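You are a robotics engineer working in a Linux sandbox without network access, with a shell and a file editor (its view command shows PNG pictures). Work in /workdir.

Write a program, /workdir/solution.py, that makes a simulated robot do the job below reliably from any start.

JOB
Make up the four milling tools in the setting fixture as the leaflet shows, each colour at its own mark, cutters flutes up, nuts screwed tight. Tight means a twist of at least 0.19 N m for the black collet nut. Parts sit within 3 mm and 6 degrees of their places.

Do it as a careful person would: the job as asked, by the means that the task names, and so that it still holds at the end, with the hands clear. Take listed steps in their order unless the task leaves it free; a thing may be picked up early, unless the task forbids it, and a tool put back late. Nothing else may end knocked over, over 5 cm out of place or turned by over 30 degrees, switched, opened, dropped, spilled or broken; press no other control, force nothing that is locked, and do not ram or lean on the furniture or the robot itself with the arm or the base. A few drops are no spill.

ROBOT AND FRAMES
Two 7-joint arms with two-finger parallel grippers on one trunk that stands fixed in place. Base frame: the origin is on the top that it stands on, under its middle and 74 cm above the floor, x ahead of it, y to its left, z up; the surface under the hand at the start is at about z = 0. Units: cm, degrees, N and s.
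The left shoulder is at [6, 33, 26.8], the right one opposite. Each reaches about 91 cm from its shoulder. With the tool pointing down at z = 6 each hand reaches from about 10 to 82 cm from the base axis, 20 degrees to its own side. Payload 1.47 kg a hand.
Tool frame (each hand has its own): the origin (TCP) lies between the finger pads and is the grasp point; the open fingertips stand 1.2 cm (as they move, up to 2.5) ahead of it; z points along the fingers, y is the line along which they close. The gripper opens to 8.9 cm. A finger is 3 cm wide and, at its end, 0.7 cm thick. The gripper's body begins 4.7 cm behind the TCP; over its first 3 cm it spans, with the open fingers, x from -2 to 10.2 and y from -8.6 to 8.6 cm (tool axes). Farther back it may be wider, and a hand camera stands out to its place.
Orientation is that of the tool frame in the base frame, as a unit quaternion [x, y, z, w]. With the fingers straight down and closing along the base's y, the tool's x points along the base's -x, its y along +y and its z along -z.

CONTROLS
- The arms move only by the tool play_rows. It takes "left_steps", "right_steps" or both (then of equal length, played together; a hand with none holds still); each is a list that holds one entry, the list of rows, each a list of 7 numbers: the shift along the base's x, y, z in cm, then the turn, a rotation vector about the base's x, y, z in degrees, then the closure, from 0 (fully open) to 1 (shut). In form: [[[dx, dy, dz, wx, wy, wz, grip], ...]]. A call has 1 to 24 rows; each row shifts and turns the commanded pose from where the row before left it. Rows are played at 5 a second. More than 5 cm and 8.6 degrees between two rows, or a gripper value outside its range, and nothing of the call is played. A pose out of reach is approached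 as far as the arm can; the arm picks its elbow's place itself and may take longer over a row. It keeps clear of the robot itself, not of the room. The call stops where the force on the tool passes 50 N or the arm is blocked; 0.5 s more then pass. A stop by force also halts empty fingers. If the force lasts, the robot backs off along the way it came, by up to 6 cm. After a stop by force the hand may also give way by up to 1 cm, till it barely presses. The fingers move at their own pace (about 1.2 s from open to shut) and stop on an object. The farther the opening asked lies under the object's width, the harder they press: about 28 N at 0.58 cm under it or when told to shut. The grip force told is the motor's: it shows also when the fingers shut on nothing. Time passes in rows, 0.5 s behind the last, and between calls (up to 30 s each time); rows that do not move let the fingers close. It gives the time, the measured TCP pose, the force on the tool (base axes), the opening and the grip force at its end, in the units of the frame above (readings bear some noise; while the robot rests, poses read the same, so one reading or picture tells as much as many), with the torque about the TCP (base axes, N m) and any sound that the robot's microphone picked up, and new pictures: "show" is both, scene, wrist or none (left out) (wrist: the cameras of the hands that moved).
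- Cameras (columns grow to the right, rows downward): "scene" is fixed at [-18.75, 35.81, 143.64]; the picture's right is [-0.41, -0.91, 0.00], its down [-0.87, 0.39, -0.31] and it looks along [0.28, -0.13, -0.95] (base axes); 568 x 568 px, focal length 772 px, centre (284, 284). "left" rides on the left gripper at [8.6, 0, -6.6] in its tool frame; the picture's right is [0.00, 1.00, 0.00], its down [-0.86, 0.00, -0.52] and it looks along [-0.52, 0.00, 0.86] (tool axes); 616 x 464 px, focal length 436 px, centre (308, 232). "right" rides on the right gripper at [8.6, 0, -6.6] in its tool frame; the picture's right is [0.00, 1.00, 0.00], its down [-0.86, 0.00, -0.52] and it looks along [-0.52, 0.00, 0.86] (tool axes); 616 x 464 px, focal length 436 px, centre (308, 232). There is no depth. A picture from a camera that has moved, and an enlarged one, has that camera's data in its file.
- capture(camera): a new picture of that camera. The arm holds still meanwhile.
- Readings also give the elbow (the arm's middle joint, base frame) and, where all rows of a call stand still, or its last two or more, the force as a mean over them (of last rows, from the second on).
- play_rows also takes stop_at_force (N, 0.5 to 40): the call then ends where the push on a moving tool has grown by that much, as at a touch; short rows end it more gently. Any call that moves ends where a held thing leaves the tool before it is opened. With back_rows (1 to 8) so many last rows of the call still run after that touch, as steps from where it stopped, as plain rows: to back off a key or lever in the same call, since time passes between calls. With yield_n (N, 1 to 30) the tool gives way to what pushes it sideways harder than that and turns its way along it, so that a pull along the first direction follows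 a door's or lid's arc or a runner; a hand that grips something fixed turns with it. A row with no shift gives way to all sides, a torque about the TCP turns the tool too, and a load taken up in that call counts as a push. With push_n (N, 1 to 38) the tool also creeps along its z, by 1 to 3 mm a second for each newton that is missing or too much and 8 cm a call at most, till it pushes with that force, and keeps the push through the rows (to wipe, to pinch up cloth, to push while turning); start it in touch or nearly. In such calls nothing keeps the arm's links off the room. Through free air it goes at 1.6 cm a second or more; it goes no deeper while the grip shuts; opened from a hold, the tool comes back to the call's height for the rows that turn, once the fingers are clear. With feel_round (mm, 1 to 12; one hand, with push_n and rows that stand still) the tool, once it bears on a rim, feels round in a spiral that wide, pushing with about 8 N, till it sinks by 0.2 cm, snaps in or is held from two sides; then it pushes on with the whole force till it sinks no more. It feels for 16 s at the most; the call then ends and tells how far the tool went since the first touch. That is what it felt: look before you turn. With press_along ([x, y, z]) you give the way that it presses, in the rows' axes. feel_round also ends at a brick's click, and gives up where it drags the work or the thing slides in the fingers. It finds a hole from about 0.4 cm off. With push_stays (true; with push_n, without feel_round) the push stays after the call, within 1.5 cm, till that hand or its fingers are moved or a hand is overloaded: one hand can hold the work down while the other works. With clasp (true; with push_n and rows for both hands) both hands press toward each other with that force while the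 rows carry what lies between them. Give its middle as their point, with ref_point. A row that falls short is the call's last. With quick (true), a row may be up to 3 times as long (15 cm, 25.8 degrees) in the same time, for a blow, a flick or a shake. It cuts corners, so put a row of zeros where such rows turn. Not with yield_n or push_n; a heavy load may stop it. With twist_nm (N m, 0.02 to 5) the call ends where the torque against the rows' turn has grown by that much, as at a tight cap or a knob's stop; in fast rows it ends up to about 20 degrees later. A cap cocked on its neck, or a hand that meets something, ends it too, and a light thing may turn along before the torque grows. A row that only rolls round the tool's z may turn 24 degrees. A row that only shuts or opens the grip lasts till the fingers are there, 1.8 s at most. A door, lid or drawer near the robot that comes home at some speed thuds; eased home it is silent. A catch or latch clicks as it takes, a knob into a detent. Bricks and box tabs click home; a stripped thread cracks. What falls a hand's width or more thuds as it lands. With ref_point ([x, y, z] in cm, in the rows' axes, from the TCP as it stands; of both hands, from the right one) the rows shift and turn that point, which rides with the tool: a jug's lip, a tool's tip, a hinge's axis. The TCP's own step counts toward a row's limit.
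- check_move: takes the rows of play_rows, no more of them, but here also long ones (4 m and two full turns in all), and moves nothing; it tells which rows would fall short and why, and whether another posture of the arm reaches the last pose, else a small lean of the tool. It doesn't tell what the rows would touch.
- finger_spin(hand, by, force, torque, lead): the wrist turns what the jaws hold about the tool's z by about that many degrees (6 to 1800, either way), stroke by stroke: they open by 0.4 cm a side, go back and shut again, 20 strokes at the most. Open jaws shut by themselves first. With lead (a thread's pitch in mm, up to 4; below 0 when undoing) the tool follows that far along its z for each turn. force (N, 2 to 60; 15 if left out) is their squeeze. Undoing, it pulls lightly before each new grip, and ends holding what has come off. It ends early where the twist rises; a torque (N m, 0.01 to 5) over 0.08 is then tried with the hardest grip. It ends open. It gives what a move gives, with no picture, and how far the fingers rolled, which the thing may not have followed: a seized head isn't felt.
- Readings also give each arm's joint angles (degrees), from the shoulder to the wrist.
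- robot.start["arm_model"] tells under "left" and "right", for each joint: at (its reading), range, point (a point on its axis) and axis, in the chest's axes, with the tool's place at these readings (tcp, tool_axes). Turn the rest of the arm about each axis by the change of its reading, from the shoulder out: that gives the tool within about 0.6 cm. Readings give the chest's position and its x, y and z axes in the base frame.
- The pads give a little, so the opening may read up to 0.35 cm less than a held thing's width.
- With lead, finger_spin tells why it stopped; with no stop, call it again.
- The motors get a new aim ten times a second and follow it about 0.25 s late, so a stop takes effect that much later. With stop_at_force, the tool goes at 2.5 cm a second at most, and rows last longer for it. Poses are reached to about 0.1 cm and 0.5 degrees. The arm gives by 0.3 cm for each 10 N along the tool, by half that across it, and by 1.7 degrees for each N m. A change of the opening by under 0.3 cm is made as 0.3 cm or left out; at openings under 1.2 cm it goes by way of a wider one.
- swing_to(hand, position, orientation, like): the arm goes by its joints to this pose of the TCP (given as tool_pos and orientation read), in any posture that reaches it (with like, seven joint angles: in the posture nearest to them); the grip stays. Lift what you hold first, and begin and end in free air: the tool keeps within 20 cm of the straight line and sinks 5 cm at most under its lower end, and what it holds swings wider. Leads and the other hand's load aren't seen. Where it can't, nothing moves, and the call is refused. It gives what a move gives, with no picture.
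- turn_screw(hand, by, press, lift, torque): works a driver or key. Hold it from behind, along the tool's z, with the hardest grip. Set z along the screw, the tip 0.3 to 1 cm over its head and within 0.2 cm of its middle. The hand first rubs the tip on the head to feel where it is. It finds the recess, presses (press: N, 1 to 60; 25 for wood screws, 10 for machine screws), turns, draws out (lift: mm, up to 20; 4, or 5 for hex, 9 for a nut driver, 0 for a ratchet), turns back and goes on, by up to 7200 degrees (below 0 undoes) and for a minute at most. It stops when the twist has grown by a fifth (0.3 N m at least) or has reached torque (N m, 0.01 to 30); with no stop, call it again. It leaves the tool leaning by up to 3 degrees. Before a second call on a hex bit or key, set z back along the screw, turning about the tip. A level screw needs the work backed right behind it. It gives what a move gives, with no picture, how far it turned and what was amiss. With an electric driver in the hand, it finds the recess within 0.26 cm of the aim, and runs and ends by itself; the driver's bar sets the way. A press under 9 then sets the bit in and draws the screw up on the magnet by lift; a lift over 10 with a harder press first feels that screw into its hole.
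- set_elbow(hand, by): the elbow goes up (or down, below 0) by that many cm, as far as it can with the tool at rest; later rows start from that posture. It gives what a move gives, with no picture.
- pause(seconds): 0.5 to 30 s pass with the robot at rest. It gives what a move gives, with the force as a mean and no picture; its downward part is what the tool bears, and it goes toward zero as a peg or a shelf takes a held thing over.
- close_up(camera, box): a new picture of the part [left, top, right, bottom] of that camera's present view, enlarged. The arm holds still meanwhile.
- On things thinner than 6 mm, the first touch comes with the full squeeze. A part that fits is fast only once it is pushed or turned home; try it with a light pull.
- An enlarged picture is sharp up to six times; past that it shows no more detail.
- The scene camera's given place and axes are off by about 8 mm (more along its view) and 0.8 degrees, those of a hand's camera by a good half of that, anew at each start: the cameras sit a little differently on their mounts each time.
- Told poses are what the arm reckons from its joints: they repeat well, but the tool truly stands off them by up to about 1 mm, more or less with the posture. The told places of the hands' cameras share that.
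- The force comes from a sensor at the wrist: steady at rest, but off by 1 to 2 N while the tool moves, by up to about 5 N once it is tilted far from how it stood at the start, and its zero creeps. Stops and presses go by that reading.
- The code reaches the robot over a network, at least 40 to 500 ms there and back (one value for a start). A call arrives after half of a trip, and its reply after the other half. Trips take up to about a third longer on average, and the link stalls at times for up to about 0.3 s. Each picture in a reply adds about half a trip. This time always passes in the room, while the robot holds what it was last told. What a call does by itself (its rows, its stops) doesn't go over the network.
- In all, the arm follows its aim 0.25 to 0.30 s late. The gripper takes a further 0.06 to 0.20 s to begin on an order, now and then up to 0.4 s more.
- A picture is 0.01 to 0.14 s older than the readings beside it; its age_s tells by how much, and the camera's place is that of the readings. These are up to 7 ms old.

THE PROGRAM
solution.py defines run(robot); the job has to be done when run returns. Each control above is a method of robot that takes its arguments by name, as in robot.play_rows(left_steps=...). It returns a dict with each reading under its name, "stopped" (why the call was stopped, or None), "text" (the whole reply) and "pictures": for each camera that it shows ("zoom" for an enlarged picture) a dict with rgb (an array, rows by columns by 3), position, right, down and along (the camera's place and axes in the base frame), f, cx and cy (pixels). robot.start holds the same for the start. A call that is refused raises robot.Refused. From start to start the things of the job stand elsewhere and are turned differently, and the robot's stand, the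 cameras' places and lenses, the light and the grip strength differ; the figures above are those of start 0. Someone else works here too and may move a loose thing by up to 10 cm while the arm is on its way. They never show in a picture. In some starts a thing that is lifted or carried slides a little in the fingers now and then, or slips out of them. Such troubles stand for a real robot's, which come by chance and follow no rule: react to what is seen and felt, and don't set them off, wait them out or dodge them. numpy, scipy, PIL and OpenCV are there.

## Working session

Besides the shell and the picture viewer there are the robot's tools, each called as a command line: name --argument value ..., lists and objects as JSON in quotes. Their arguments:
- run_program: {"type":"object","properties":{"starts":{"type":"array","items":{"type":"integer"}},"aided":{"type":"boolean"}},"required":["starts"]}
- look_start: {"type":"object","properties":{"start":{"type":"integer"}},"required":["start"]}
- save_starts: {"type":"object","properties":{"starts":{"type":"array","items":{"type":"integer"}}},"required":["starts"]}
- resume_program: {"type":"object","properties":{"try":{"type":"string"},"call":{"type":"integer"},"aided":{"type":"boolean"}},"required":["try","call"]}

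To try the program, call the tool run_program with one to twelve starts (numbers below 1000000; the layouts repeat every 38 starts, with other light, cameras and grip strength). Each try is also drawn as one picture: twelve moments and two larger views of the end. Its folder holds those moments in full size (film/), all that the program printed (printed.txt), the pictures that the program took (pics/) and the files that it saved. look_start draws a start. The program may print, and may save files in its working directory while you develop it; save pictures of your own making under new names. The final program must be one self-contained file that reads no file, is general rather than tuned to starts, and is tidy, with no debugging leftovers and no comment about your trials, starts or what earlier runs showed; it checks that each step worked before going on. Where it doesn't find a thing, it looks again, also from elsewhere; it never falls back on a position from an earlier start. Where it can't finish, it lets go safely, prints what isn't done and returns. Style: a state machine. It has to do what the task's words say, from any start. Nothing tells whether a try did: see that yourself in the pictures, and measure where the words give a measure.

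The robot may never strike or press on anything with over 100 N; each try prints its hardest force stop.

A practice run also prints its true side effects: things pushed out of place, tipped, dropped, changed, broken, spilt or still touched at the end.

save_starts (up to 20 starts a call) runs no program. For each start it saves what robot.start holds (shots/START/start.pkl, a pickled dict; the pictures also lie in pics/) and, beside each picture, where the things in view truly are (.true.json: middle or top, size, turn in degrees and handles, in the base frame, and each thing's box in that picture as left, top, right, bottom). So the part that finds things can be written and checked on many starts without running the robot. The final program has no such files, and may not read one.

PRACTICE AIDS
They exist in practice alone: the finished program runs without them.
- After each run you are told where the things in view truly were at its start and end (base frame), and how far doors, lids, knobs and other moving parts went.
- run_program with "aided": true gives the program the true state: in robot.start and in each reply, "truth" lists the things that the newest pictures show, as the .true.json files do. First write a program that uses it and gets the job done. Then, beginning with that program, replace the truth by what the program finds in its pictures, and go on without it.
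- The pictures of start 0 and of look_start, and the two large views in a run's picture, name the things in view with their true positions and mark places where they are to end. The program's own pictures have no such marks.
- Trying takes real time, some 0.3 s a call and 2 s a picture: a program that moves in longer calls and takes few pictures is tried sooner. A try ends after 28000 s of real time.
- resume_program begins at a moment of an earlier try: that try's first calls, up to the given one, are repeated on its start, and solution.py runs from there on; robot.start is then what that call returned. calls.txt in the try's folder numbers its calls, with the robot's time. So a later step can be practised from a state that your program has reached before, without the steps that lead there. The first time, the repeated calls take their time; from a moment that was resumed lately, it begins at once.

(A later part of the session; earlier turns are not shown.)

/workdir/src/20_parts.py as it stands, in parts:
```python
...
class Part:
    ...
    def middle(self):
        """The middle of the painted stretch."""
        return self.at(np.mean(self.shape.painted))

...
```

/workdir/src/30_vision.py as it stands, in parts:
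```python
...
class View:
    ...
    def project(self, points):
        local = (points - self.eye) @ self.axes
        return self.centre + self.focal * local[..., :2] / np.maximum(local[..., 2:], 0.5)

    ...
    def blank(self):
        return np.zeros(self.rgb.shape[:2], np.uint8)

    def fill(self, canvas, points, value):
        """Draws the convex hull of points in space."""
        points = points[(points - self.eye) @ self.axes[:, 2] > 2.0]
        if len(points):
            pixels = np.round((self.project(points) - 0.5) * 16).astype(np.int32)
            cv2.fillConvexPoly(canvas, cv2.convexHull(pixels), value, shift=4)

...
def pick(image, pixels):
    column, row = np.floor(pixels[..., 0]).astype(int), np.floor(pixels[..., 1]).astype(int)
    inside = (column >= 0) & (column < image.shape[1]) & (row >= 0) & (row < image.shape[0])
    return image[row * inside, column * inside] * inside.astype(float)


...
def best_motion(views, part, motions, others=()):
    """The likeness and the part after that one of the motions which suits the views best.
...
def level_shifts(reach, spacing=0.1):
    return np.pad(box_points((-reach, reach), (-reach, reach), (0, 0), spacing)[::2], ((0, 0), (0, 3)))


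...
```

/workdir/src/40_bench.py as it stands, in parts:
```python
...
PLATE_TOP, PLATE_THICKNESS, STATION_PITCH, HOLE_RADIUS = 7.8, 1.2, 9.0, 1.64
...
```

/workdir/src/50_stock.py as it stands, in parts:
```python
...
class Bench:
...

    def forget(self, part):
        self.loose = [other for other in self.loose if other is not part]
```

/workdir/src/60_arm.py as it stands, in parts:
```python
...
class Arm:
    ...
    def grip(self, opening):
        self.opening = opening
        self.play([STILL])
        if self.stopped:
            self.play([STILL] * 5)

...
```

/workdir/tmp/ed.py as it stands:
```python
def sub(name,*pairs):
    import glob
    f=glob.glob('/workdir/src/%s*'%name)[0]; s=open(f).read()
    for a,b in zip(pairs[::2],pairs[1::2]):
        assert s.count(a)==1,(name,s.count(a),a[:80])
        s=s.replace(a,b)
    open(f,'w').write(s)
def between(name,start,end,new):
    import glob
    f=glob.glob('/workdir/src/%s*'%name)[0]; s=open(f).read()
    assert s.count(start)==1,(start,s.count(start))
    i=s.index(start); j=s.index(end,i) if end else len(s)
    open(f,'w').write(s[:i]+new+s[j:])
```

```bash
cd /workdir && cat src/80_job.py
```

```text
# ---------------------------------------------------------------- the state machine

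TIGHT = 0.28            # the twist that a nut has to bear; the job asks for 0.19
CLOSE_LOOKS = ((26.0, (-120, -40, 40, 120), 0.0), (26.0, (-140, -80, 0, 80, 140), 22.0), (37.0, (-70, -25, 25, 70), 0.0))
MOST_TRIES = 10         # with one part
AIMS = ((0, 0), (0, 0), (0.15, 0), (-0.15, 0), (0, 0.15), (0, -0.15))


class State(Enum):
    SURVEY = auto()
    CHOOSE = auto()
    SEARCH = auto()
    APPROACH = auto()
    GRASP = auto()
    CARRY = auto()
    LAY_DOWN = auto()
    INSPECT = auto()
    INSERT = auto()
    RELEASE = auto()
    SCREW = auto()
    RECOVER = auto()
    FINISH = auto()
    DONE = auto()


class Job:
    """Each state is the method of that name; it gives the next state."""

    def __init__(self, robot):
        link = Link(robot)
        self.arms = [Arm(link, "left"), Arm(link, "right")]
        self.arm = self.arms[0]         # the one at work; the other is parked
        self.bench = Bench()
        self.kind = self.colour = None  # the step at hand
        self.plan = self.view = self.aims = None
        self.last_seen = {}             # step -> where its part has gone out of sight
        self.tries, self.failed = Counter(), []
        self.tight, self.jammed = set(), set()

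    @property
    def step(self):
        return self.kind, self.colour

    @property
    def grip(self):
        return self.plan.grip

    @property
    def seat(self):
        return seat(self.arm.fixture, *self.step)

    # ------------------------------------------------------------ moving and looking

    def travel(self, goal, look=False):
        return self.arm.travel(goal, self.bench.obstacles(berth=BERTH), look)

    def park(self):
        self.arm.park(self.bench.obstacles(berth=BERTH))

    def use(self, arm):
        """Makes that arm the one at work, in a posture that is fit to start from."""
        if arm is not self.arm or arm.twisted:
            self.park()
            self.arm = arm

    def look_around(self, target, distance, rolls, pitch=0.0, helper=None, most=9):
        """Views of the target from those sides that the arm at work, or else its helper, can get to."""
        arm, views = helper or self.arm, []
        arm.opening = FULL_OPENING
        near, wide = (np.vstack([self.bench.obstacles(berth=berth), *[self.arm.cloud()] * bool(helper)]) for berth in (0, BERTH))
        for roll in rolls if helper else sorted(rolls, reverse=bool(arm.polar()[3] > 0)):
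            pose = vantage(target, distance, arm.azimuth(target) + roll, pitch)
            if len(views) < most and arm.cost(pose, FULL_OPENING, near) < 2 and arm.can_follow(thinned(arm.route(pose, wide))):
                with suppress(Trouble):
                    views.append(arm.travel(pose, wide, look=True))
        if helper:
            helper.park(wide)
        return views

    def find_fixture(self):
        for x, y in product((33.0, 48.0), (0.0, 25.0, -15.0)):
            fixture, _ = find_marks(self.travel(Pose(np.array([x, y, HIGH]), tool_axes(0.0, 12.0)), look=True))
            if fixture:
                return fixture
        raise Trouble("the fixture was not found")

    def calibrate_arm(self, views):
        arm, fixture = self.arm, self.bench.fixture
        for distance in (21.0, 26.0):
            views = views + self.look_around(fixture.origin, distance, (-110, 0, 110))
            arm.fixture, share = calibrate(arm.camera, views, fixture)
            print(" calibration", arm.name, arm.fixture, share, arm.camera.mount.round(2), arm.camera.gains.round(2))  # DEV
            if share > 0.5:
                return
        raise Trouble(f"the {arm.name} camera does not show the fixture clearly")

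    def arms_for(self, place):
        """Both arms, first the one that is better placed to look there."""
        return sorted(self.arms, key=lambda arm: abs(flat_distance(place, arm.base) - 38) - 8 * (arm is self.arm))

    def candidates(self):
        return [part for part in self.bench.loose if (part.kind, part.colour) == (self.kind, self.seat.colour)]

    def doubt(self, part):
        """Has the part looked for again."""
        self.bench.forget(part)
        self.last_seen[self.step] = part.middle

    def height_over_seat(self, views):
        """How far over its seat the views show the part at hand, if they show it upright at its station."""
        others = [part for part in self.bench.stack(self.colour) if part.kind != self.kind]
        shifts = np.pad(box_points((-0.1, 0.1), (-0.1, 0.1), (-0.7 if self.kind == "nut" else -0.2, 1.6), 0.1), ((0, 0), (0, 3)))
        alike, found = best_motion(views, self.seat, shifts, others)
        found = fit_part(views, found, (0.1, 0.1, 0.1, 3, 3, 3), others=others)
        print(" seated", found, round(alike, 2), (found.middle - self.seat.middle).round(2), round(found.tilt, 1))  # DEV
        return found.foot[2] - self.seat.foot[2] if alike > 0.38 and found.tilt < 5 else np.inf

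    def station_offset(self, view):
        """How far off its reckoned place the view shows the collet of the station at hand, if there is one."""
        if ("collet", self.colour) not in self.bench.fitted:
            return np.zeros(3)
        arm, collet = self.arm, seat(self.arm.fixture, "collet", self.colour)
        others = [arm.pose.to_base(arm.held), *(part for part in self.bench.stack(self.colour) if part.kind != "collet")]
        _, found = best_motion([view], collet, level_shifts(0.3, 0.05), others)
        found = fit_part([view], found, (0.1, 0.1, 0.001, 0.01, 0.01, 0.01), others=others)
        print(" station", (found.foot - collet.foot).round(2), likeness(view, found, others=others).round(2))  # DEV
        return (found.foot - collet.foot) * (likeness(view, found, others=others)[0] > PRESENT)

    def note_if_seated(self, views):
        """Takes the step as done if the views show its part in place."""
        if self.height_over_seat(views) < (0.6 if self.kind == "cutter" else 0.25):
            self.bench.fitted[self.step] = self.seat
            self.last_seen.pop(self.step, None)
        return self.step in self.bench.fitted

    def leads(self, origin):
        """Looks over the bench from the origin outward, and yields the places that are worth a closer look."""
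        sought = self.seat
        tried = [origin] if origin[2] < PLATE_TOP else [sought.middle] if flat_distance(origin, sought.foot) < 4 else []
        yield from tried
        spots = [origin, *self.bench.fixture.to_base(list(product((-12, 14), (-50, -25, 0, 25, 50), [0])))]
        for spot in sorted(spots, key=lambda spot: flat_distance(spot, origin)):
            views = []
            for arm in self.arms_for(spot):
                if len(views) < 2:
                    self.use(arm)
                    views += self.look_around(spot * [1, 1, 0], 42.0, (-100, -35, 35, 100), 10.0)
            if views:
                self.bench.leaflet = find_leaflet(views, self.bench.fixture, self.bench.leaflet)
            traces = self.bench.traces(views, sought.kind, sought.colour)
            traces.sort(key=lambda trace: flat_distance(trace[1], origin) / 25 - trace[0])
            print(" leads", spot.round(), *["%.1f@%.0f,%.0f,%.0f" % (a, *b) for a, b in traces[:8]])  # DEV
            for _, point in traces[:12]:
                if all(np.linalg.norm(point - other) > 3 for other in tried):
                    tried.append(point)
                    yield point

    def examine(self, point):
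        """Looks closely at a place; tells whether the part at hand was found there."""
        bench, sought, views = self.bench, self.seat, []
        for arm, way in product(self.arms_for(point), CLOSE_LOOKS):
            self.use(arm)
            views += self.look_around(point, *way)
            if len(views) < 2:
                continue
            if flat_distance(point, sought.foot) < 3 and self.note_if_seated(views):
                return True
            blinded = bench.unexplained(views)
            near = [place for support, place in sightings(blinded, sought.kind, sought.colour)
                    if support > 1.4 and np.linalg.norm(place - point) < 6]
            if near and bench.add_if_shown(blinded, find_pose(blinded, sought.kind, sought.colour, near[0])):
                return True
            if len(views) > (5 if near else 3):
                break
        return False

    def rehearse(self, planner, plan):
        """Has the robot check the plan; tells whether nothing speaks against its grip, and whether against the rest."""
        arm = plan.arm
        self.use(arm)
        arm.opening = plan.grip.opening
        if plan.grip.flipped:
            self.park()
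            puts = arm.can_follow(planner.way_across(plan, arm.pose))
            return not puts or (arm.flip(plan.grip.over) and arm.can_follow(planner.way_there(plan))), puts
        there = planner.way_there(plan)
        puts = arm.can_follow(there + planner.way_across(plan, plan.grip.pose))
        return puts or arm.can_follow(there), puts

    def make_plan(self, part, most_cost):
        """The best plan for the part that the robot can follow, if there is one. Its arm is then at work."""
        planner = Planner(self.arms, self.bench, part, self.colour)
        plans, resorts = planner.direct(part), [(10, False), (25, True)]
        shunned = [plan for plan in self.failed if flat_distance(plan.grip.part.foot, part.foot) < 2]

        def cost(plan):
            return plan.cost + sum(plan.kinship(other) for other in shunned)

        for _ in range(60):
            while resorts and min([most_cost, *map(cost, plans)]) > resorts[0][0]:
                plans += planner.stopovers(thorough=resorts.pop(0)[1])
            plan = min(plans, key=cost, default=None)
            if not plan or cost(plan) > most_cost:
                break
            takes, puts = self.rehearse(planner, plan)
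            if takes and puts:
                print(" plan", part, part.foot.round(2), round(part.tilt), part.floor, self.arm.name, "cost %.1f hold %.1f w %.1f" % (plan.cost, plan.grip.hold, plan.grip.width), np.round(attitude(plan.grip.axes)), np.round(attitude(plan.put)), plan.stopover and plan.stopover.middle.round(), "FLIP" * plan.grip.flipped, "ASLANT" * plan.grip.aslant)  # DEV
                return plan
            print(" rejected", plan.arm.name, round(plan.cost, 1), np.round(attitude(plan.grip.axes)), np.round(attitude(plan.put)), "FLIP" * plan.grip.flipped, "put" if takes else "take", bool(plan.stopover))  # DEV
            plans = [other for other in plans if other.arm is not plan.arm or other.grip is not plan.grip or (takes and other is not plan)]
            shunned.append(plan)
        return None

    def locate(self, views, reach):
        """Takes the true place of the part at hand from close views. One that has fallen may be hidden from them."""
        part = self.grip.part
        alike, guess = best_motion(views, part, level_shifts(reach if part.standing else 0.4))
        print(" locate", part, round(alike, 2), (guess.foot - part.foot).round(2))  # DEV
        if alike > PRESENT:
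            found = fit_part(views, guess, (0.5, 0.5, 0.04, 0.3, 0.3, 1.0))
            self.bench.forget(part)
            self.bench.loose.append(found if part.slot is None else find_slot(views, found))
            self.plan = replace(self.plan, grip=replace(self.grip, part=self.bench.loose[-1]))
        elif part.standing:
            raise Trouble(f"the {part} is no longer where it was")

    def let_go(self, clear_of):
        """Opens the fingers and lifts them over that height; gives a view from there."""
        arm = self.arm
        arm.held = None
        arm.grip(min(arm.width + 2.0, FULL_OPENING))
        return arm.go(arm.pose.no_lower_than(clear_of + 5.5), stride=2.0, look=True)

    def set_down(self, pose, place):
        """Lowers the hand toward the pose till the held part touches its place, and lets go of it."""
        self.arm.follow([pose.raised(-0.3)], stride=0.3, stop_at_force=4)
        self.last_seen[self.step] = place.middle
        self.let_go(place.cloud[:, 2].max())

    # ------------------------------------------------------------ the states

    def survey(self):
        """Finds fixture, leaflet and parts, and calibrates both cameras."""
        for self.arm in sorted(self.arms, key=lambda arm: -arm.side * arm.pose.position[1]):
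            self.arm.go(self.arm.pose.no_lower_than(HIGH))
            self.park()
        bench, views, far = self.bench, [], {}
        bench.fixture = self.find_fixture()
        for arm in self.arms:
            self.use(arm)
            far[arm] = [self.travel(vantage(bench.fixture.origin, 40.0, 0.0, 10.0), look=True)]
            side = np.array([34.0, bench.fixture.origin[1] + 35.0 * arm.side, 0.0])
            views += far[arm] + self.look_around(side, 48.0, (-120, -40, 40, 120))
        bench.leaflet = find_leaflet(views, bench.fixture)
        for arm in reversed(self.arms):
            self.use(arm)
            self.calibrate_arm(far[arm])
        for view in views:
            view.refresh()
        bench.fixture = self.arm.fixture
        bench.leaflet = find_leaflet(views, bench.fixture)
        for kind in KINDS:
            bench.take_stock(views, kind)
        return State.CHOOSE

    def choose(self):
        """Takes up the next step of the leaflet that is still open."""
        for self.kind, self.colour in product(KINDS, COLOURS):
            ready = len(self.bench.stack(self.colour)) == KINDS.index(self.kind)
            slack = self.kind == "nut" and self.step in self.bench.fitted and self.colour not in self.tight
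            if (ready or slack) and self.tries[self.step] < MOST_TRIES:
                self.tries[self.step] += 1
                if slack:
                    return State.SCREW
                return State.APPROACH if self.candidates() and self.step not in self.last_seen else State.SEARCH
        return State.FINISH

    def search(self):
        """Looks for the part, first where it was last and then all over the bench."""
        origin = self.last_seen.pop(self.step, self.seat.middle)
        if any(self.examine(point) for point in self.leads(origin)) or self.candidates():
            return State.CHOOSE if self.step in self.bench.fitted else State.APPROACH
        self.tries[self.step] += MOST_TRIES // 2
        raise Trouble(f"the {self.seat} is nowhere to be seen")

    def approach(self):
        """Plans the transfer, goes over the part and looks at it. Of several nuts an easy one comes first."""
        parts = sorted(self.candidates(), key=lambda part: flat_distance(part.foot, self.seat.foot))
        for most_cost, part in product((6.0, np.inf)[len(parts) == 1:], parts):
            self.plan = self.make_plan(part, most_cost)
            if self.plan:
                self.view = self.travel(self.grip.over, look=True)
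                self.locate([self.view], 2.0)
                return State.GRASP
        self.doubt(parts[0])
        self.tries[self.step] += MOST_TRIES // 3
        raise Trouble(f"no hand can take the {self.seat} to its place")

    def grasp(self):
        arm = self.arm
        view = arm.go(self.grip.over, self.grip.pose.raised(0.2), stride=0.5, stop_at_force=8, look=True)
        self.locate([self.view, view], 0.5)
        part = self.grip.part
        arm.go(self.grip.pose)
        arm.grip(0.0)
        if not least_width(part) < arm.width < self.grip.width + 0.5:
            raise Trouble(f"the fingers did not close on the {part}")
        arm.held = self.grip.held.moved((self.grip.pose.position - arm.pose.position) @ arm.pose.axes * [1, 0, 1])
        self.bench.forget(part)
        way = arm.pose.raised(0.5), self.grip.over if self.grip.aslant else arm.pose.raised(0.5 + lift_out(part))
        arm.go(*[pose.moved(self.bench.way_out(part)) for pose in way], stride=0.5, stop_at_force=20)
        return State.CARRY

    def carry(self):
        """Takes the part over its place, and sees whether it is still held as it was gripped."""
        if self.arm.flipped:
            self.park()
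        self.view = self.travel(self.plan.hover(self.arm.held, self.plan.stopover or self.seat), look=True)
        if self.plan.stopover:
            return State.LAY_DOWN
        self.aims = list(AIMS)
        alike = likeness(self.view, self.view.pose.to_base(self.arm.held))[0]
        print(" firm", round(alike, 2))  # DEV
        return State.INSERT if self.grip.part.standing and alike > 0.45 else State.INSPECT

    def lay_down(self):
        self.set_down(bring(self.plan.put, self.arm.held, self.plan.stopover), self.plan.stopover)
        return State.CHOOSE

    def inspect(self):
        """The other hand looks from the side at how the part is held."""
        arm = self.arm
        helper, target = self.arms[arm is self.arms[0]], arm.pose.to_base(arm.held).at(self.grip.hold / 2)

        def insight(roll):
            _, across, ahead = direction(helper.azimuth(target) + roll) @ arm.pose.axes
            return abs(across) + ahead

        rolls = sorted(range(-150, 151, 30), key=insight, reverse=True)
        views = self.look_around(target, 36.0, rolls, -20.0, helper, most=2)
        arm.check_hold()
        for view in views:
            view.eye += self.station_offset(self.view) - self.station_offset(view)
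        arm.held = find_held([self.view, *views], arm.held, self.grip.hold)
        self.travel(self.plan.hover(arm.held, self.seat))
        return State.INSERT

    def insert(self):
        """Lowers the part till it touches. If it has not gone in by then, lifts it again."""
        arm, goal = self.arm, self.seat

        def foot_height():
            return arm.pose.to_base(arm.held).foot[2]

        aim = self.station_offset(self.view) + tool_axes(attitude(self.plan.put)[0])[:, :2] @ self.aims.pop(0)
        hover = self.plan.hover(arm.held, goal).moved(aim)
        home = hover.raised(-plunge(goal) - 0.5)
        arm.follow([hover, hover.raised(-HOVER - 0.5)], stride=0.25, stop_at_force=5)
        if not arm.stopped:
            arm.follow([home], stride=0.45, stop_at_force=5)
        if self.kind == "cutter" and goal.foot[2] + 0.7 < foot_height() < goal.shape.entry - 0.06:     # it binds in the bore
            arm.follow([home.raised(-0.5)], stride=0.25, stop_at_force=14)
        touched = arm.stopped
        arm.check_hold()
        print(" proud", round(foot_height() - goal.foot[2], 2), bool(touched))  # DEV
        if touched and foot_height() < goal.shape.caught:
            return State.RELEASE
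        self.view = arm.go(hover, stride=1.0, look=True)
        if not self.aims:
            raise Trouble(f"the {goal} does not go in")
        return State.INSPECT

    def release(self):
        """Lets go of the part and makes sure that it is home."""
        self.last_seen[self.step] = self.seat.middle
        view = self.let_go(max(part.cloud[:, 2].max() for part in (self.seat, *self.bench.stack(self.colour))))
        if not self.note_if_seated([view]):
            raise PartLost(f"the {self.seat} is not seen in its place")
        return State.CHOOSE

    def screw(self):
        """Turns the nut on, stroke by stroke, till it bears the twist."""
        sweeps = {arm: free_sweep(arm, self.bench, self.colour) for arm in self.arms}
        self.use(min(self.arms, key=lambda arm: sweeps[arm][0] + (arm is not self.arm)))
        arm, (_, low, high) = self.arm, sweeps[self.arm]
        nut, turned = self.seat, 0.0

        def on_nut(roll):
            sunk = min(turned / 360 * THREAD_PITCH, THREAD_DEPTH)
            return Grip(nut, nut.shape.hold, arm.azimuth(nut.foot) + roll).pose.raised(-sunk)

        def take_hold(roll):
            """Grips the nut anew at that roll; gives the twist that the wrist reads unloaded."""
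            arm.grip(nut.shape.width + 1.0)
            arm.roll_by(roll - arm.polar()[3])
            arm.go(on_nut(roll))
            zero = arm.reading("ft_torque")[2]
            arm.grip(0.0)
            if abs(arm.width - nut.shape.width) > 0.35:
                del self.bench.fitted[self.step]
                raise PartLost("the fingers did not close on the nut")
            return zero

        def pull_tight():
            zero = take_hold(max(arm.polar()[3], low + 60))
            arm.roll_by(-36, pace=3.0, twist_nm=TIGHT, push_n=3)
            for _ in range(6):
                arm.roll_by(-4, pace=3.0)
                if arm.reading("ft_torque")[2] - zero >= TIGHT:
                    return True
            return False

        arm.opening = nut.shape.width + 2.0
        self.travel(on_nut(high).raised(8.0))
        arm.go(on_nut(high), stride=0.5, stop_at_force=8)
        for _ in range(2 * (self.colour in self.jammed)):      # back off, so that the thread can take anew
            take_hold(low)
            arm.roll_by(high - low, push_n=1)
        while True:
            take_hold(high)
            turned += max(-arm.roll_by(low - high, push_n=3, twist_nm=0.15), 200 if arm.stopped else 50)
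            if arm.stopped and pull_tight():
                break
            if turned > 1800:
                raise Trouble("the nut turns without getting tight")
        print(" tight", round(turned), arm.reading("ft_torque")[2])  # DEV
        if self.height_over_seat([self.let_go(nut.shape.entry)]) > -THREAD_DEPTH / 2:
            self.jammed.add(self.colour)
            raise Trouble("the nut is not seen to be down on the collet")
        self.tight.add(self.colour)
        return State.CHOOSE

    def recover(self):
        """Frees the hand after a step that went wrong; a part that it still holds goes back to where it was."""
        arm = self.arm
        if arm.held:
            if self.grip.flipped and not arm.flipped:
                self.park()
                arm.flip(self.grip.pose)
            self.travel(self.grip.pose.raised(lift_out(self.grip.part) + HOVER))
            self.set_down(self.grip.pose, self.grip.part)
        else:
            self.let_go(min(arm.pose.position[2] + 2.0, 20.0))
        return State.CHOOSE

    def finish(self):
        self.park()
        return State.DONE

    def after(self, state, trouble):
        """The state that follows on a trouble."""
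        print(f"{state.name.lower()}: {trouble}")
        if isinstance(trouble, PartLost):
            self.last_seen.setdefault(self.step, self.arm.pose.position)
        elif self.plan and state in (State.APPROACH, State.GRASP, State.CARRY, State.INSPECT, State.INSERT):
            self.failed.append(self.plan)
            if self.arm.held or not isinstance(trouble, OutOfReach):
                self.doubt(self.grip.part)
        if state is State.RECOVER:
            self.arm.held = None
        return {State.SURVEY: State.FINISH, State.RECOVER: State.CHOOSE, State.FINISH: State.DONE}.get(state, State.RECOVER)

    def report(self):
        undone = [f"{colour} {kind} not fitted" for kind, colour in product(KINDS, COLOURS)
                  if (kind, colour) not in self.bench.fitted]
        undone += [f"{colour} nut not tight" for colour in COLOURS if colour not in self.tight]
        print("Not done: " + ", ".join(undone) if undone else "All four tools are made up.")


def run(robot):
    job, state = Job(robot), State.SURVEY
    while state is not State.DONE:
        try:
            print(" STATE", state.name, job.kind, job.colour)  # DEV
            state = getattr(job, state.name.lower())()
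        except (Trouble, robot.Refused) as trouble:
            state = job.after(state, trouble)
    job.report()
```

```bash
cd /workdir && sed -n 1,150p src/30_vision.py
```

```text
# ---------------------------------------------------------------- pictures

# The middle and the spread of each paint's hue, and its least saturation.
PAINTS = {"red": (-2, 18, 0.38), "yellow": (48, 14, 0.45), "green": (113, 53, 0.17), "blue": (245, 45, 0.18)}


class Camera:
    """What is learnt about a hand camera: its offset on the mount and its colour cast."""

    def __init__(self):
        self.mount = np.zeros(6)
        self.gains = np.ones(3, np.float32)


class View:
    """A picture of a hand camera together with the pose of that hand."""

    def __init__(self, picture, camera, tcp, opening):
        self.rgb, self.camera, self.opening = picture["rgb"], camera, opening
        self.focal, self.centre = picture["f"], np.array([picture["cx"], picture["cy"]])
        told = np.column_stack([picture[key] for key in ("right", "down", "along")])
        self.pose = Pose(tcp, Rotation.from_matrix(told).as_matrix() @ CAMERA_AXES.T)
        self.size = np.array(self.rgb.shape[1::-1])
        self.refresh()

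    def refresh(self):
        """Takes over the camera's present calibration."""
        self.remount(self.camera.mount)
        self._masks = {}

    def remount(self, mount):
        self.eye = self.pose.position + self.pose.axes @ (CAMERA_PLACE + mount[:3])
        self.axes = self.pose.axes @ turn(mount[3:]) @ CAMERA_AXES

    def project(self, points):
        local = (points - self.eye) @ self.axes
        return self.centre + self.focal * local[..., :2] / np.maximum(local[..., 2:], 0.5)

    def project_edge(self, points, tangents):
        """Pixels and normals in the picture."""
        pixels = self.project(points)
        return pixels, unit(self.project(points + 0.01 * tangents) - pixels)[..., ::-1] * [1, -1]

    def ray(self, pixel):
        return self.axes @ np.append((pixel - self.centre) / self.focal, 1.0)

    def on_level(self, pixel, z):
        ray = self.ray(pixel)
        return self.eye + ray * (z - self.eye[2]) / min(ray[2], -0.05)

    def scale_at(self, point):
        """Pixels to the cm."""
        return self.focal / max((point - self.eye) @ self.axes[:, 2], 0.5)

    def blank(self):
        return np.zeros(self.rgb.shape[:2], np.uint8)

    def fill(self, canvas, points, value):
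        """Draws the convex hull of points in space."""
        points = points[(points - self.eye) @ self.axes[:, 2] > 2.0]
        if len(points):
            pixels = np.round((self.project(points) - 0.5) * 16).astype(np.int32)
            cv2.fillConvexPoly(canvas, cv2.convexHull(pixels), value, shift=4)

    def smooth(self):
        return cv2.GaussianBlur(self.rgb.astype(np.float32) * self.camera.gains, (0, 0), 0.8)

    @cached_property
    def grain(self):
        """The edges' normals as cosine and sine of the double angle, fading where there is no edge."""
        dx, dy = (cv2.Sobel(self.smooth(), cv2.CV_32F, *order, scale=1 / 8) for order in ((1, 0), (0, 1)))
        xx, xy, yy = (np.mean(term, axis=2) for term in (dx * dx, dx * dy, dy * dy))
        return np.dstack([xx - yy, 2 * xy]) / (xx + yy + 6.0)[..., None]

    def mask(self, name):
        """Where the picture shows a paint, 'black', 'pale' or 'brown', or is 'free' of the fingers."""
        if not self._masks:
            hue, saturation, value = cv2.split(cv2.cvtColor(self.smooth() / 255, cv2.COLOR_RGB2HSV))
            fingers = self.blank()
            for box in finger_boxes(self.opening):
                self.fill(fingers, self.pose.position + box_points(*box) @ self.pose.axes.T, 1)
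            free = cv2.dilate(fingers, np.ones((7, 7))) == 0
            masks = {colour: (abs(wrap(hue - middle)) < spread) & (saturation > least) & (value * saturation > 0.04)
                     for colour, (middle, spread, least) in PAINTS.items()}
            masks["yellow"] &= (hue > 37.5) | (saturation > 0.74)
            brown = (abs(hue - 28) < 14) & (saturation > 0.3) & ~masks["yellow"]
            light = np.median(value[brown & free] if (brown & free).mean() > 0.05 else value[free])
            masks["black"] = (value < 0.4 * light) | ((value < 0.8 * light) & (saturation < 0.24))
            masks["pale"] = (value > light) & (saturation < 0.27)
            masks.update(brown=brown, free=free)
            self._masks = {key: (mask & free).astype(np.uint8) for key, mask in masks.items()}
        return self._masks[name]

    def without(self, bodies, parts=()):
        """This view, blind to where it shows the given clouds of points, and to the paint of the given parts."""
        blinded, rest = copy(self), self.mask("free").copy()
        for points in bodies:
            self.fill(rest, points, 0)
        blinded._masks = {name: mask & rest for name, mask in self._masks.items()}
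        for part in parts:
            rim = int(min(0.3 * self.scale_at(part.middle), 12)) + 1
            blinded._masks[part.colour] &= 1 - cv2.dilate(draw_paint(self, part), np.ones((2 * rim + 1,) * 2))
        return blinded

    def read(self, name, points):
        """The named mask at points in space; 0 outside the picture."""
        return pick(self.mask(name), self.project(points))

    def blobs(self, name, least=6, bridge=3):
        """Centre and area of each patch of the named mask."""
        mask = cv2.morphologyEx(self.mask(name), cv2.MORPH_CLOSE, np.ones((bridge, bridge)))
        _, _, stats, centres = cv2.connectedComponentsWithStats(mask)
        return [(centre + 0.5, area) for centre, area in zip(centres[1:], stats[1:, 4]) if area >= least]


def pick(image, pixels):
    column, row = np.floor(pixels[..., 0]).astype(int), np.floor(pixels[..., 1]).astype(int)
    inside = (column >= 0) & (column < image.shape[1]) & (row >= 0) & (row < image.shape[0])
    return image[row * inside, column * inside] * inside.astype(float)


def sample(image, pixels):
    maps = np.clip(pixels - 0.5, -9, 9999).astype(np.float32)
    return cv2.remap(image, maps[..., 0], maps[..., 1], cv2.INTER_CUBIC, borderMode=cv2.BORDER_REPLICATE)


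class Edges:
    """The edges that a view shows near the points of a model.

    drawn is the model's paint as the view should show it and seen is the paint that it does show.
    Where the model's paint ends, only an edge at which the seen paint ends likewise is taken.
    """

    def __init__(self, view, points, tangents, drawn, seen, reach):
        pixels, normals = view.project_edge(points, tangents)
        offsets = np.arange(-reach - 3, reach + 3.01, 0.5)
        lines = pixels[:, None] + offsets[:, None] * normals[:, None]
        colour, paint = sample(view.smooth(), lines), pick(seen, lines)
        slope = np.linalg.norm(colour[:, 7:-5] - colour[:, 5:-7], axis=2)
        side = pick(drawn, pixels + 1.6 * normals) - pick(drawn, pixels - 1.6 * normals)
        rise = (paint[:, 12:] + paint[:, 9:-3] - paint[:, 3:-9] - paint[:, :-12]) / 2
        agrees = (side[:, None] == 0) | (rise * side[:, None] >= 0.5) | (reach <= 3)
        peak = (slope[:, 1:-1] >= slope[:, :-2]) & (slope[:, 1:-1] > slope[:, 2:]) & (slope[:, 1:-1] > 4)
        merit = slope[:, 1:-1] * peak * agrees[:, 1:-1] * np.exp(-(offsets[7:-7] / reach) ** 2)
        best, each = merit.argmax(axis=1) + 1, np.arange(len(points))
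        before, top, after = (slope[each, best + step] for step in (-1, 0, 1))
        found = offsets[6:-6][best] + 0.25 * (before - after) / np.minimum(before - 2 * top + after, -1e-6)
        in_sight = pick(view.mask("free"), pixels) > 0
```

```bash
cd /workdir && cat tmp/build.sh tmp/dev.py tmp/p_noscrew.py tmp/mkres.py; cat tmp/sm.py tmp/ev.sh; ls; ls tries 2>/dev/null | tail -20; df -h . | tail -1
```

```text
#!/bin/bash
# build.sh final | dev [extra patch files]
cd /workdir
if [ "$1" = final ]; then cat src/*.py | grep -v '# DEV$' > solution.py
else shift; cat src/*.py tmp/dev.py "$@" > solution.py; fi
python3 -m py_compile solution.py && wc -l solution.py; rm -rf __pycache__


# ---------------------------------------------------------------- DEV HARNESS
import pickle as _pickle, time as _time, builtins as _b, traceback as _tb
_LOG=open('log.txt','w')
def print(*a):
    _b.print(*a,file=_LOG,flush=True)
_T0=[_time.time(),4000]
class _Spy:
    def __init__(s,r):
        s._r=r; s.Refused=r.Refused; s.start=r.start; s.calls=[]; s.truth={}; s._keep('start',{},r.start)
    def _keep(s,name,k,r):
        q=dict(r)
        q['pictures']={c:dict(p,rgb=cv2.imencode('.png',p['rgb'],[cv2.IMWRITE_PNG_COMPRESSION,1])[1]) for c,p in r.get('pictures',{}).items()}
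        s.calls.append((name,k,q))
        if r.get('pictures'): s.truth=r.get('truth')
        j=globals().get('_JOB')
        if j:
            tp=lambda p:p and (p.kind,p.colour,p.foot,p.axis,p.slot)
            q['ctx']=dict(state=[f.name for f in _tb.extract_stack() if f.name.upper() in State.__members__ or f.name in('calibrate_arm','find_fixture')],kind=j.kind,colour=j.colour,arm=j.arm.name,part=tp(j.plan and j.plan.grip.part),held=tp(j.arm.held),fitted={k:tp(p) for k,p in j.bench.fitted.items()},loose=[tp(p) for p in j.bench.loose])
    def __getattr__(s,name):
        def f(**k):
            if _time.time()-_T0[0]>_T0[1]: raise RuntimeError('DEV watchdog')
            try: r=getattr(s._r,name)(**k)
            except s.Refused as e:
                s.calls.append((name,k,{'refused':str(e)})); print('  #%d REFUSED'%(len(s.calls)-1),name,e); raise
            s._keep(name,k,r); n=len(s.calls)-1
            g=lambda v:','.join('%g'%x for x in v)
            h=k.get('hand') or ('left' if 'left_steps' in k else 'right')
            if 'time_s' in r:
                ex=[l[:160] for l in r['text'].split('\n') if not l.startswith(('left_','right_','chest','time_s','head pan')) and 'allow' not in l and 'so far' not in l]
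                print('  #%d'%n,name if name!='play_rows' else len(k[h+'_steps'][0]),h[0],r['time_s'],g(r[h+'_tool_pos']),'yp %.1f,%.1f'%attitude(Rotation.from_quat(r[h+'_orientation']).as_matrix())[:2],'F',g(r[h+'_force']),'Tz',r[h+'_ft_torque'][2],'w',r[h+'_width'],r[h+'_gripper_force'],'j',g(np.round(r[h+'_joint angles'])),*ex)
            else: print('  #%d'%n,name,k.get('camera',''),r['text'][:200] if name=='check_move' else '')
            return r
        return f
_init=Job.__init__
def _init2(s,r): _init(s,r); globals()['_JOB']=s
Job.__init__=_init2
_after=Job.after
def _after2(s,state,trouble):
    r=_after(s,state,trouble)
    if 'truth' in _SPY.start:
        for t in _SPY.capture(camera='scene').get('truth',[]):
            if s.kind and t['name'].endswith(s.kind) and t['name'].split()[0] in (s.colour,'black'): print(' truth',t['name'],t['centre'],t['yaw'],t['tilt'])
    return r
Job.after=_after2
_run=run
def run(robot):
    spy=_Spy(robot); t0=_T0[0]=_time.time(); c0=_time.process_time()
    globals()['_SPY']=spy
    try: _run(spy)
    except BaseException:
        print(_tb.format_exc()[-1500:]); print("CRASH")
    finally:
        fr=lambda f:f and (f.origin,f.yaw)
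        spy.calls[0][2]['cal']=dict({a.name:(a.camera.mount,a.camera.gains,fr(a.fixture)) for a in _JOB.arms},leaflet=fr(_JOB.bench.leaflet))
        _pickle.dump(spy.calls,open('calls.pkl','wb')); print('REAL %.0f CPU %.0f'%(_time.time()-t0,_time.process_time()-c0))
        for l in [l for l in open('log.txt') if not l.startswith(' ')][-6:]: _b.print(l[:160],end='')
def screw(s): s.tight.add(s.colour); return State.CHOOSE
Job.screw=screw
"mkres.py run:call ... -> p_res.py restores the job's beliefs in a resumed run"
from rl import *
import sys,base64
S={}
for a in sys.argv[1:]:
    run,n=a.split(':'); n=int(n); C=calls(run)
    t=[r for _,_,r in C[:n+1] if 'time_s' in r][-1]['time_s']
    ctx=[r['ctx'] for _,_,r in C[n+1:] if 'ctx' in r][0]; first=[r['ctx'] for _,_,r in C if r.get('ctx',{}).get('loose')][0]
    S[t]=(C[0][2]['cal'],ctx,first['loose']); print(a,t,ctx['kind'],ctx['colour'],ctx['state'])
open('p_res.py','w').write('''import base64 as _64
_S=_pickle.loads(_64.b64decode(%r))
def survey(s):
    t=s.arm.link.latest['time_s']; cal,ctx,first=_S[min(_S,key=lambda k:abs(k-t))]; b=s.bench
    for a in s.arms: a.camera.mount,a.camera.gains=cal[a.name][:2]; a.fixture=Fixture(*cal[a.name][2])
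    b.fixture=s.arms[0].fixture; b.leaflet=Frame(*cal['leaflet']); b.fitted={k:Part(*q,7.8) for k,q in ctx['fitted'].items()}
    b.racks=[rack_top([Part(*p) for p in first if p[0]==k]) for k in KINDS[:3]]
    for q in ctx['loose']: b.add(Part(*q))
    s.tight={c for k,c in b.fitted if k=='nut' and c!=ctx['colour']}
    s.arm=min(s.arms,key=lambda a:a.pose.position[2]+abs(a.pose.position[1]))
    return State.CHOOSE
Job.survey=survey
'''%base64.b64encode(pickle.dumps(S)))
"sm.py pattern: one line per step that had trouble"
import sys,glob,re
for d in sorted(glob.glob('/workdir/runs/'+sys.argv[1])):
    print('==',d[-12:]); cur=None; n=0; S={}; swings=0; odd=[]
    for l in open(d+'/log.txt'):
        l=l.rstrip()
        if l.startswith('  #'):
            n=l.split()[0]; swings+='swing_to' in l
            m=re.search(r'(leant on.*?N|passed its limit at \d+|blocked|REFUSED.*|heard: (?!thud)\w+)',l)
            if m: odd.append(n+' '+m.group(1)[:60])
            continue
        if l.startswith(' STATE'):
            w=l.split()
            if w[1]!='CHOOSE': cur=S.setdefault((w[2],w[3]),dict(ev=[],bad=False,n=n))
            continue
        if cur is None or l.startswith(('REAL','All four')): continue
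        e=cur['ev']; num=lambda s:[float(x) for x in re.findall(r'-?\d+\.?\d*',s)]
        if l.startswith(('Not done','CRASH')) or 'Error' in l: odd.append(l[:110])
        elif not l.startswith(' '):
            cur['bad']=True
            t=re.sub(r'the (\w+ (holder|collet|cutter|nut)|\w+ hand) ?|did not get there: |stopped in row \d+ \(\w+ hand\): ','',l)
            e.append('X' if 'CHAOS' in l else n+' !'+t[:42])
        elif l.startswith(' truth') and 'nut' not in l: v=num(l); e.append('(%.0f,%.0f,%.0f t%.0f)'%(v[0],v[1],v[2],v[4]))
        elif l.startswith(' plan'):
            v=num(l.split('cost')[1]); e.append('%s%.0f h%.1f w%.1f p%.0f%s>%s'%('L' if 'left' in l else 'R',v[0],v[1],v[2],v[4],'b%.0f'%v[5] if v[5] else '','lay' if len(v)>9 else '%.0f'%v[7]) if cur['bad'] else '')
        elif l.startswith(' held'): e.append('i')
        elif l.startswith(' proud'): e.append('pr%.1f'%num(l)[0])
    for k,c in S.items():
        if c['bad'] or 'i' in c['ev']: print(c['n'],k[1][0]+k[0][:3],' '.join(c['ev']).strip()[:int(sys.argv[2]) if len(sys.argv)>2 else 330])
    print(n,'swings',swings,*odd[:8],sep='; ')
#!/bin/bash
# ev.sh run [from-pattern nth count]: events only
f=$(ls -d /workdir/runs/$1 | tail -1)/log.txt
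awk '/^  #/{n=$1; next} !/STATE|elbow|calibration/{print n, $0}' $f > /tmp/ev.txt
if [ -n "$2" ]; then n=$(grep -n "$2" /tmp/ev.txt | sed -n "${3:-1}p" | cut -d: -f1); sed -n "$n,$((n+${4:-30}))p" /tmp/ev.txt; else grep -v '^#[0-9]*  ' /tmp/ev.txt; fi | sed 's/  */ /g' | cut -c1-${W:-170}
pics
runs
shots
solution.py
src
start0
tmp
/dev/vda        252G  7.6G   74G  10% /
```

```bash
cd /workdir/tmp && cat > e1.py <<'EOF'
from ed import *
sub('50','''    def forget(self, part):''','''    def screens(self, view, part):
        """Whether the plate hides much of the part from the view."""
        plate = view.blank()
        view.fill(plate, *self.plate(), 1)
        return part.middle[2] < PLATE_TOP and pick(plate, view.project(part.cloud)).mean() > 0.4

    def forget(self, part):''')
sub('80','''        part = self.grip.part
        alike, guess = best_motion(views, part, level_shifts(reach if part.standing else 0.4))''','''        part = self.grip.part
        views = [view for view in views if not self.bench.screens(view, part)]
        if not views:
            return
        alike, guess = best_motion(views, part, level_shifts(reach if part.standing else 0.4))''')
EOF
python3 e1.py && cd .. && tmp/build.sh dev
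```

```text
2198 solution.py
```

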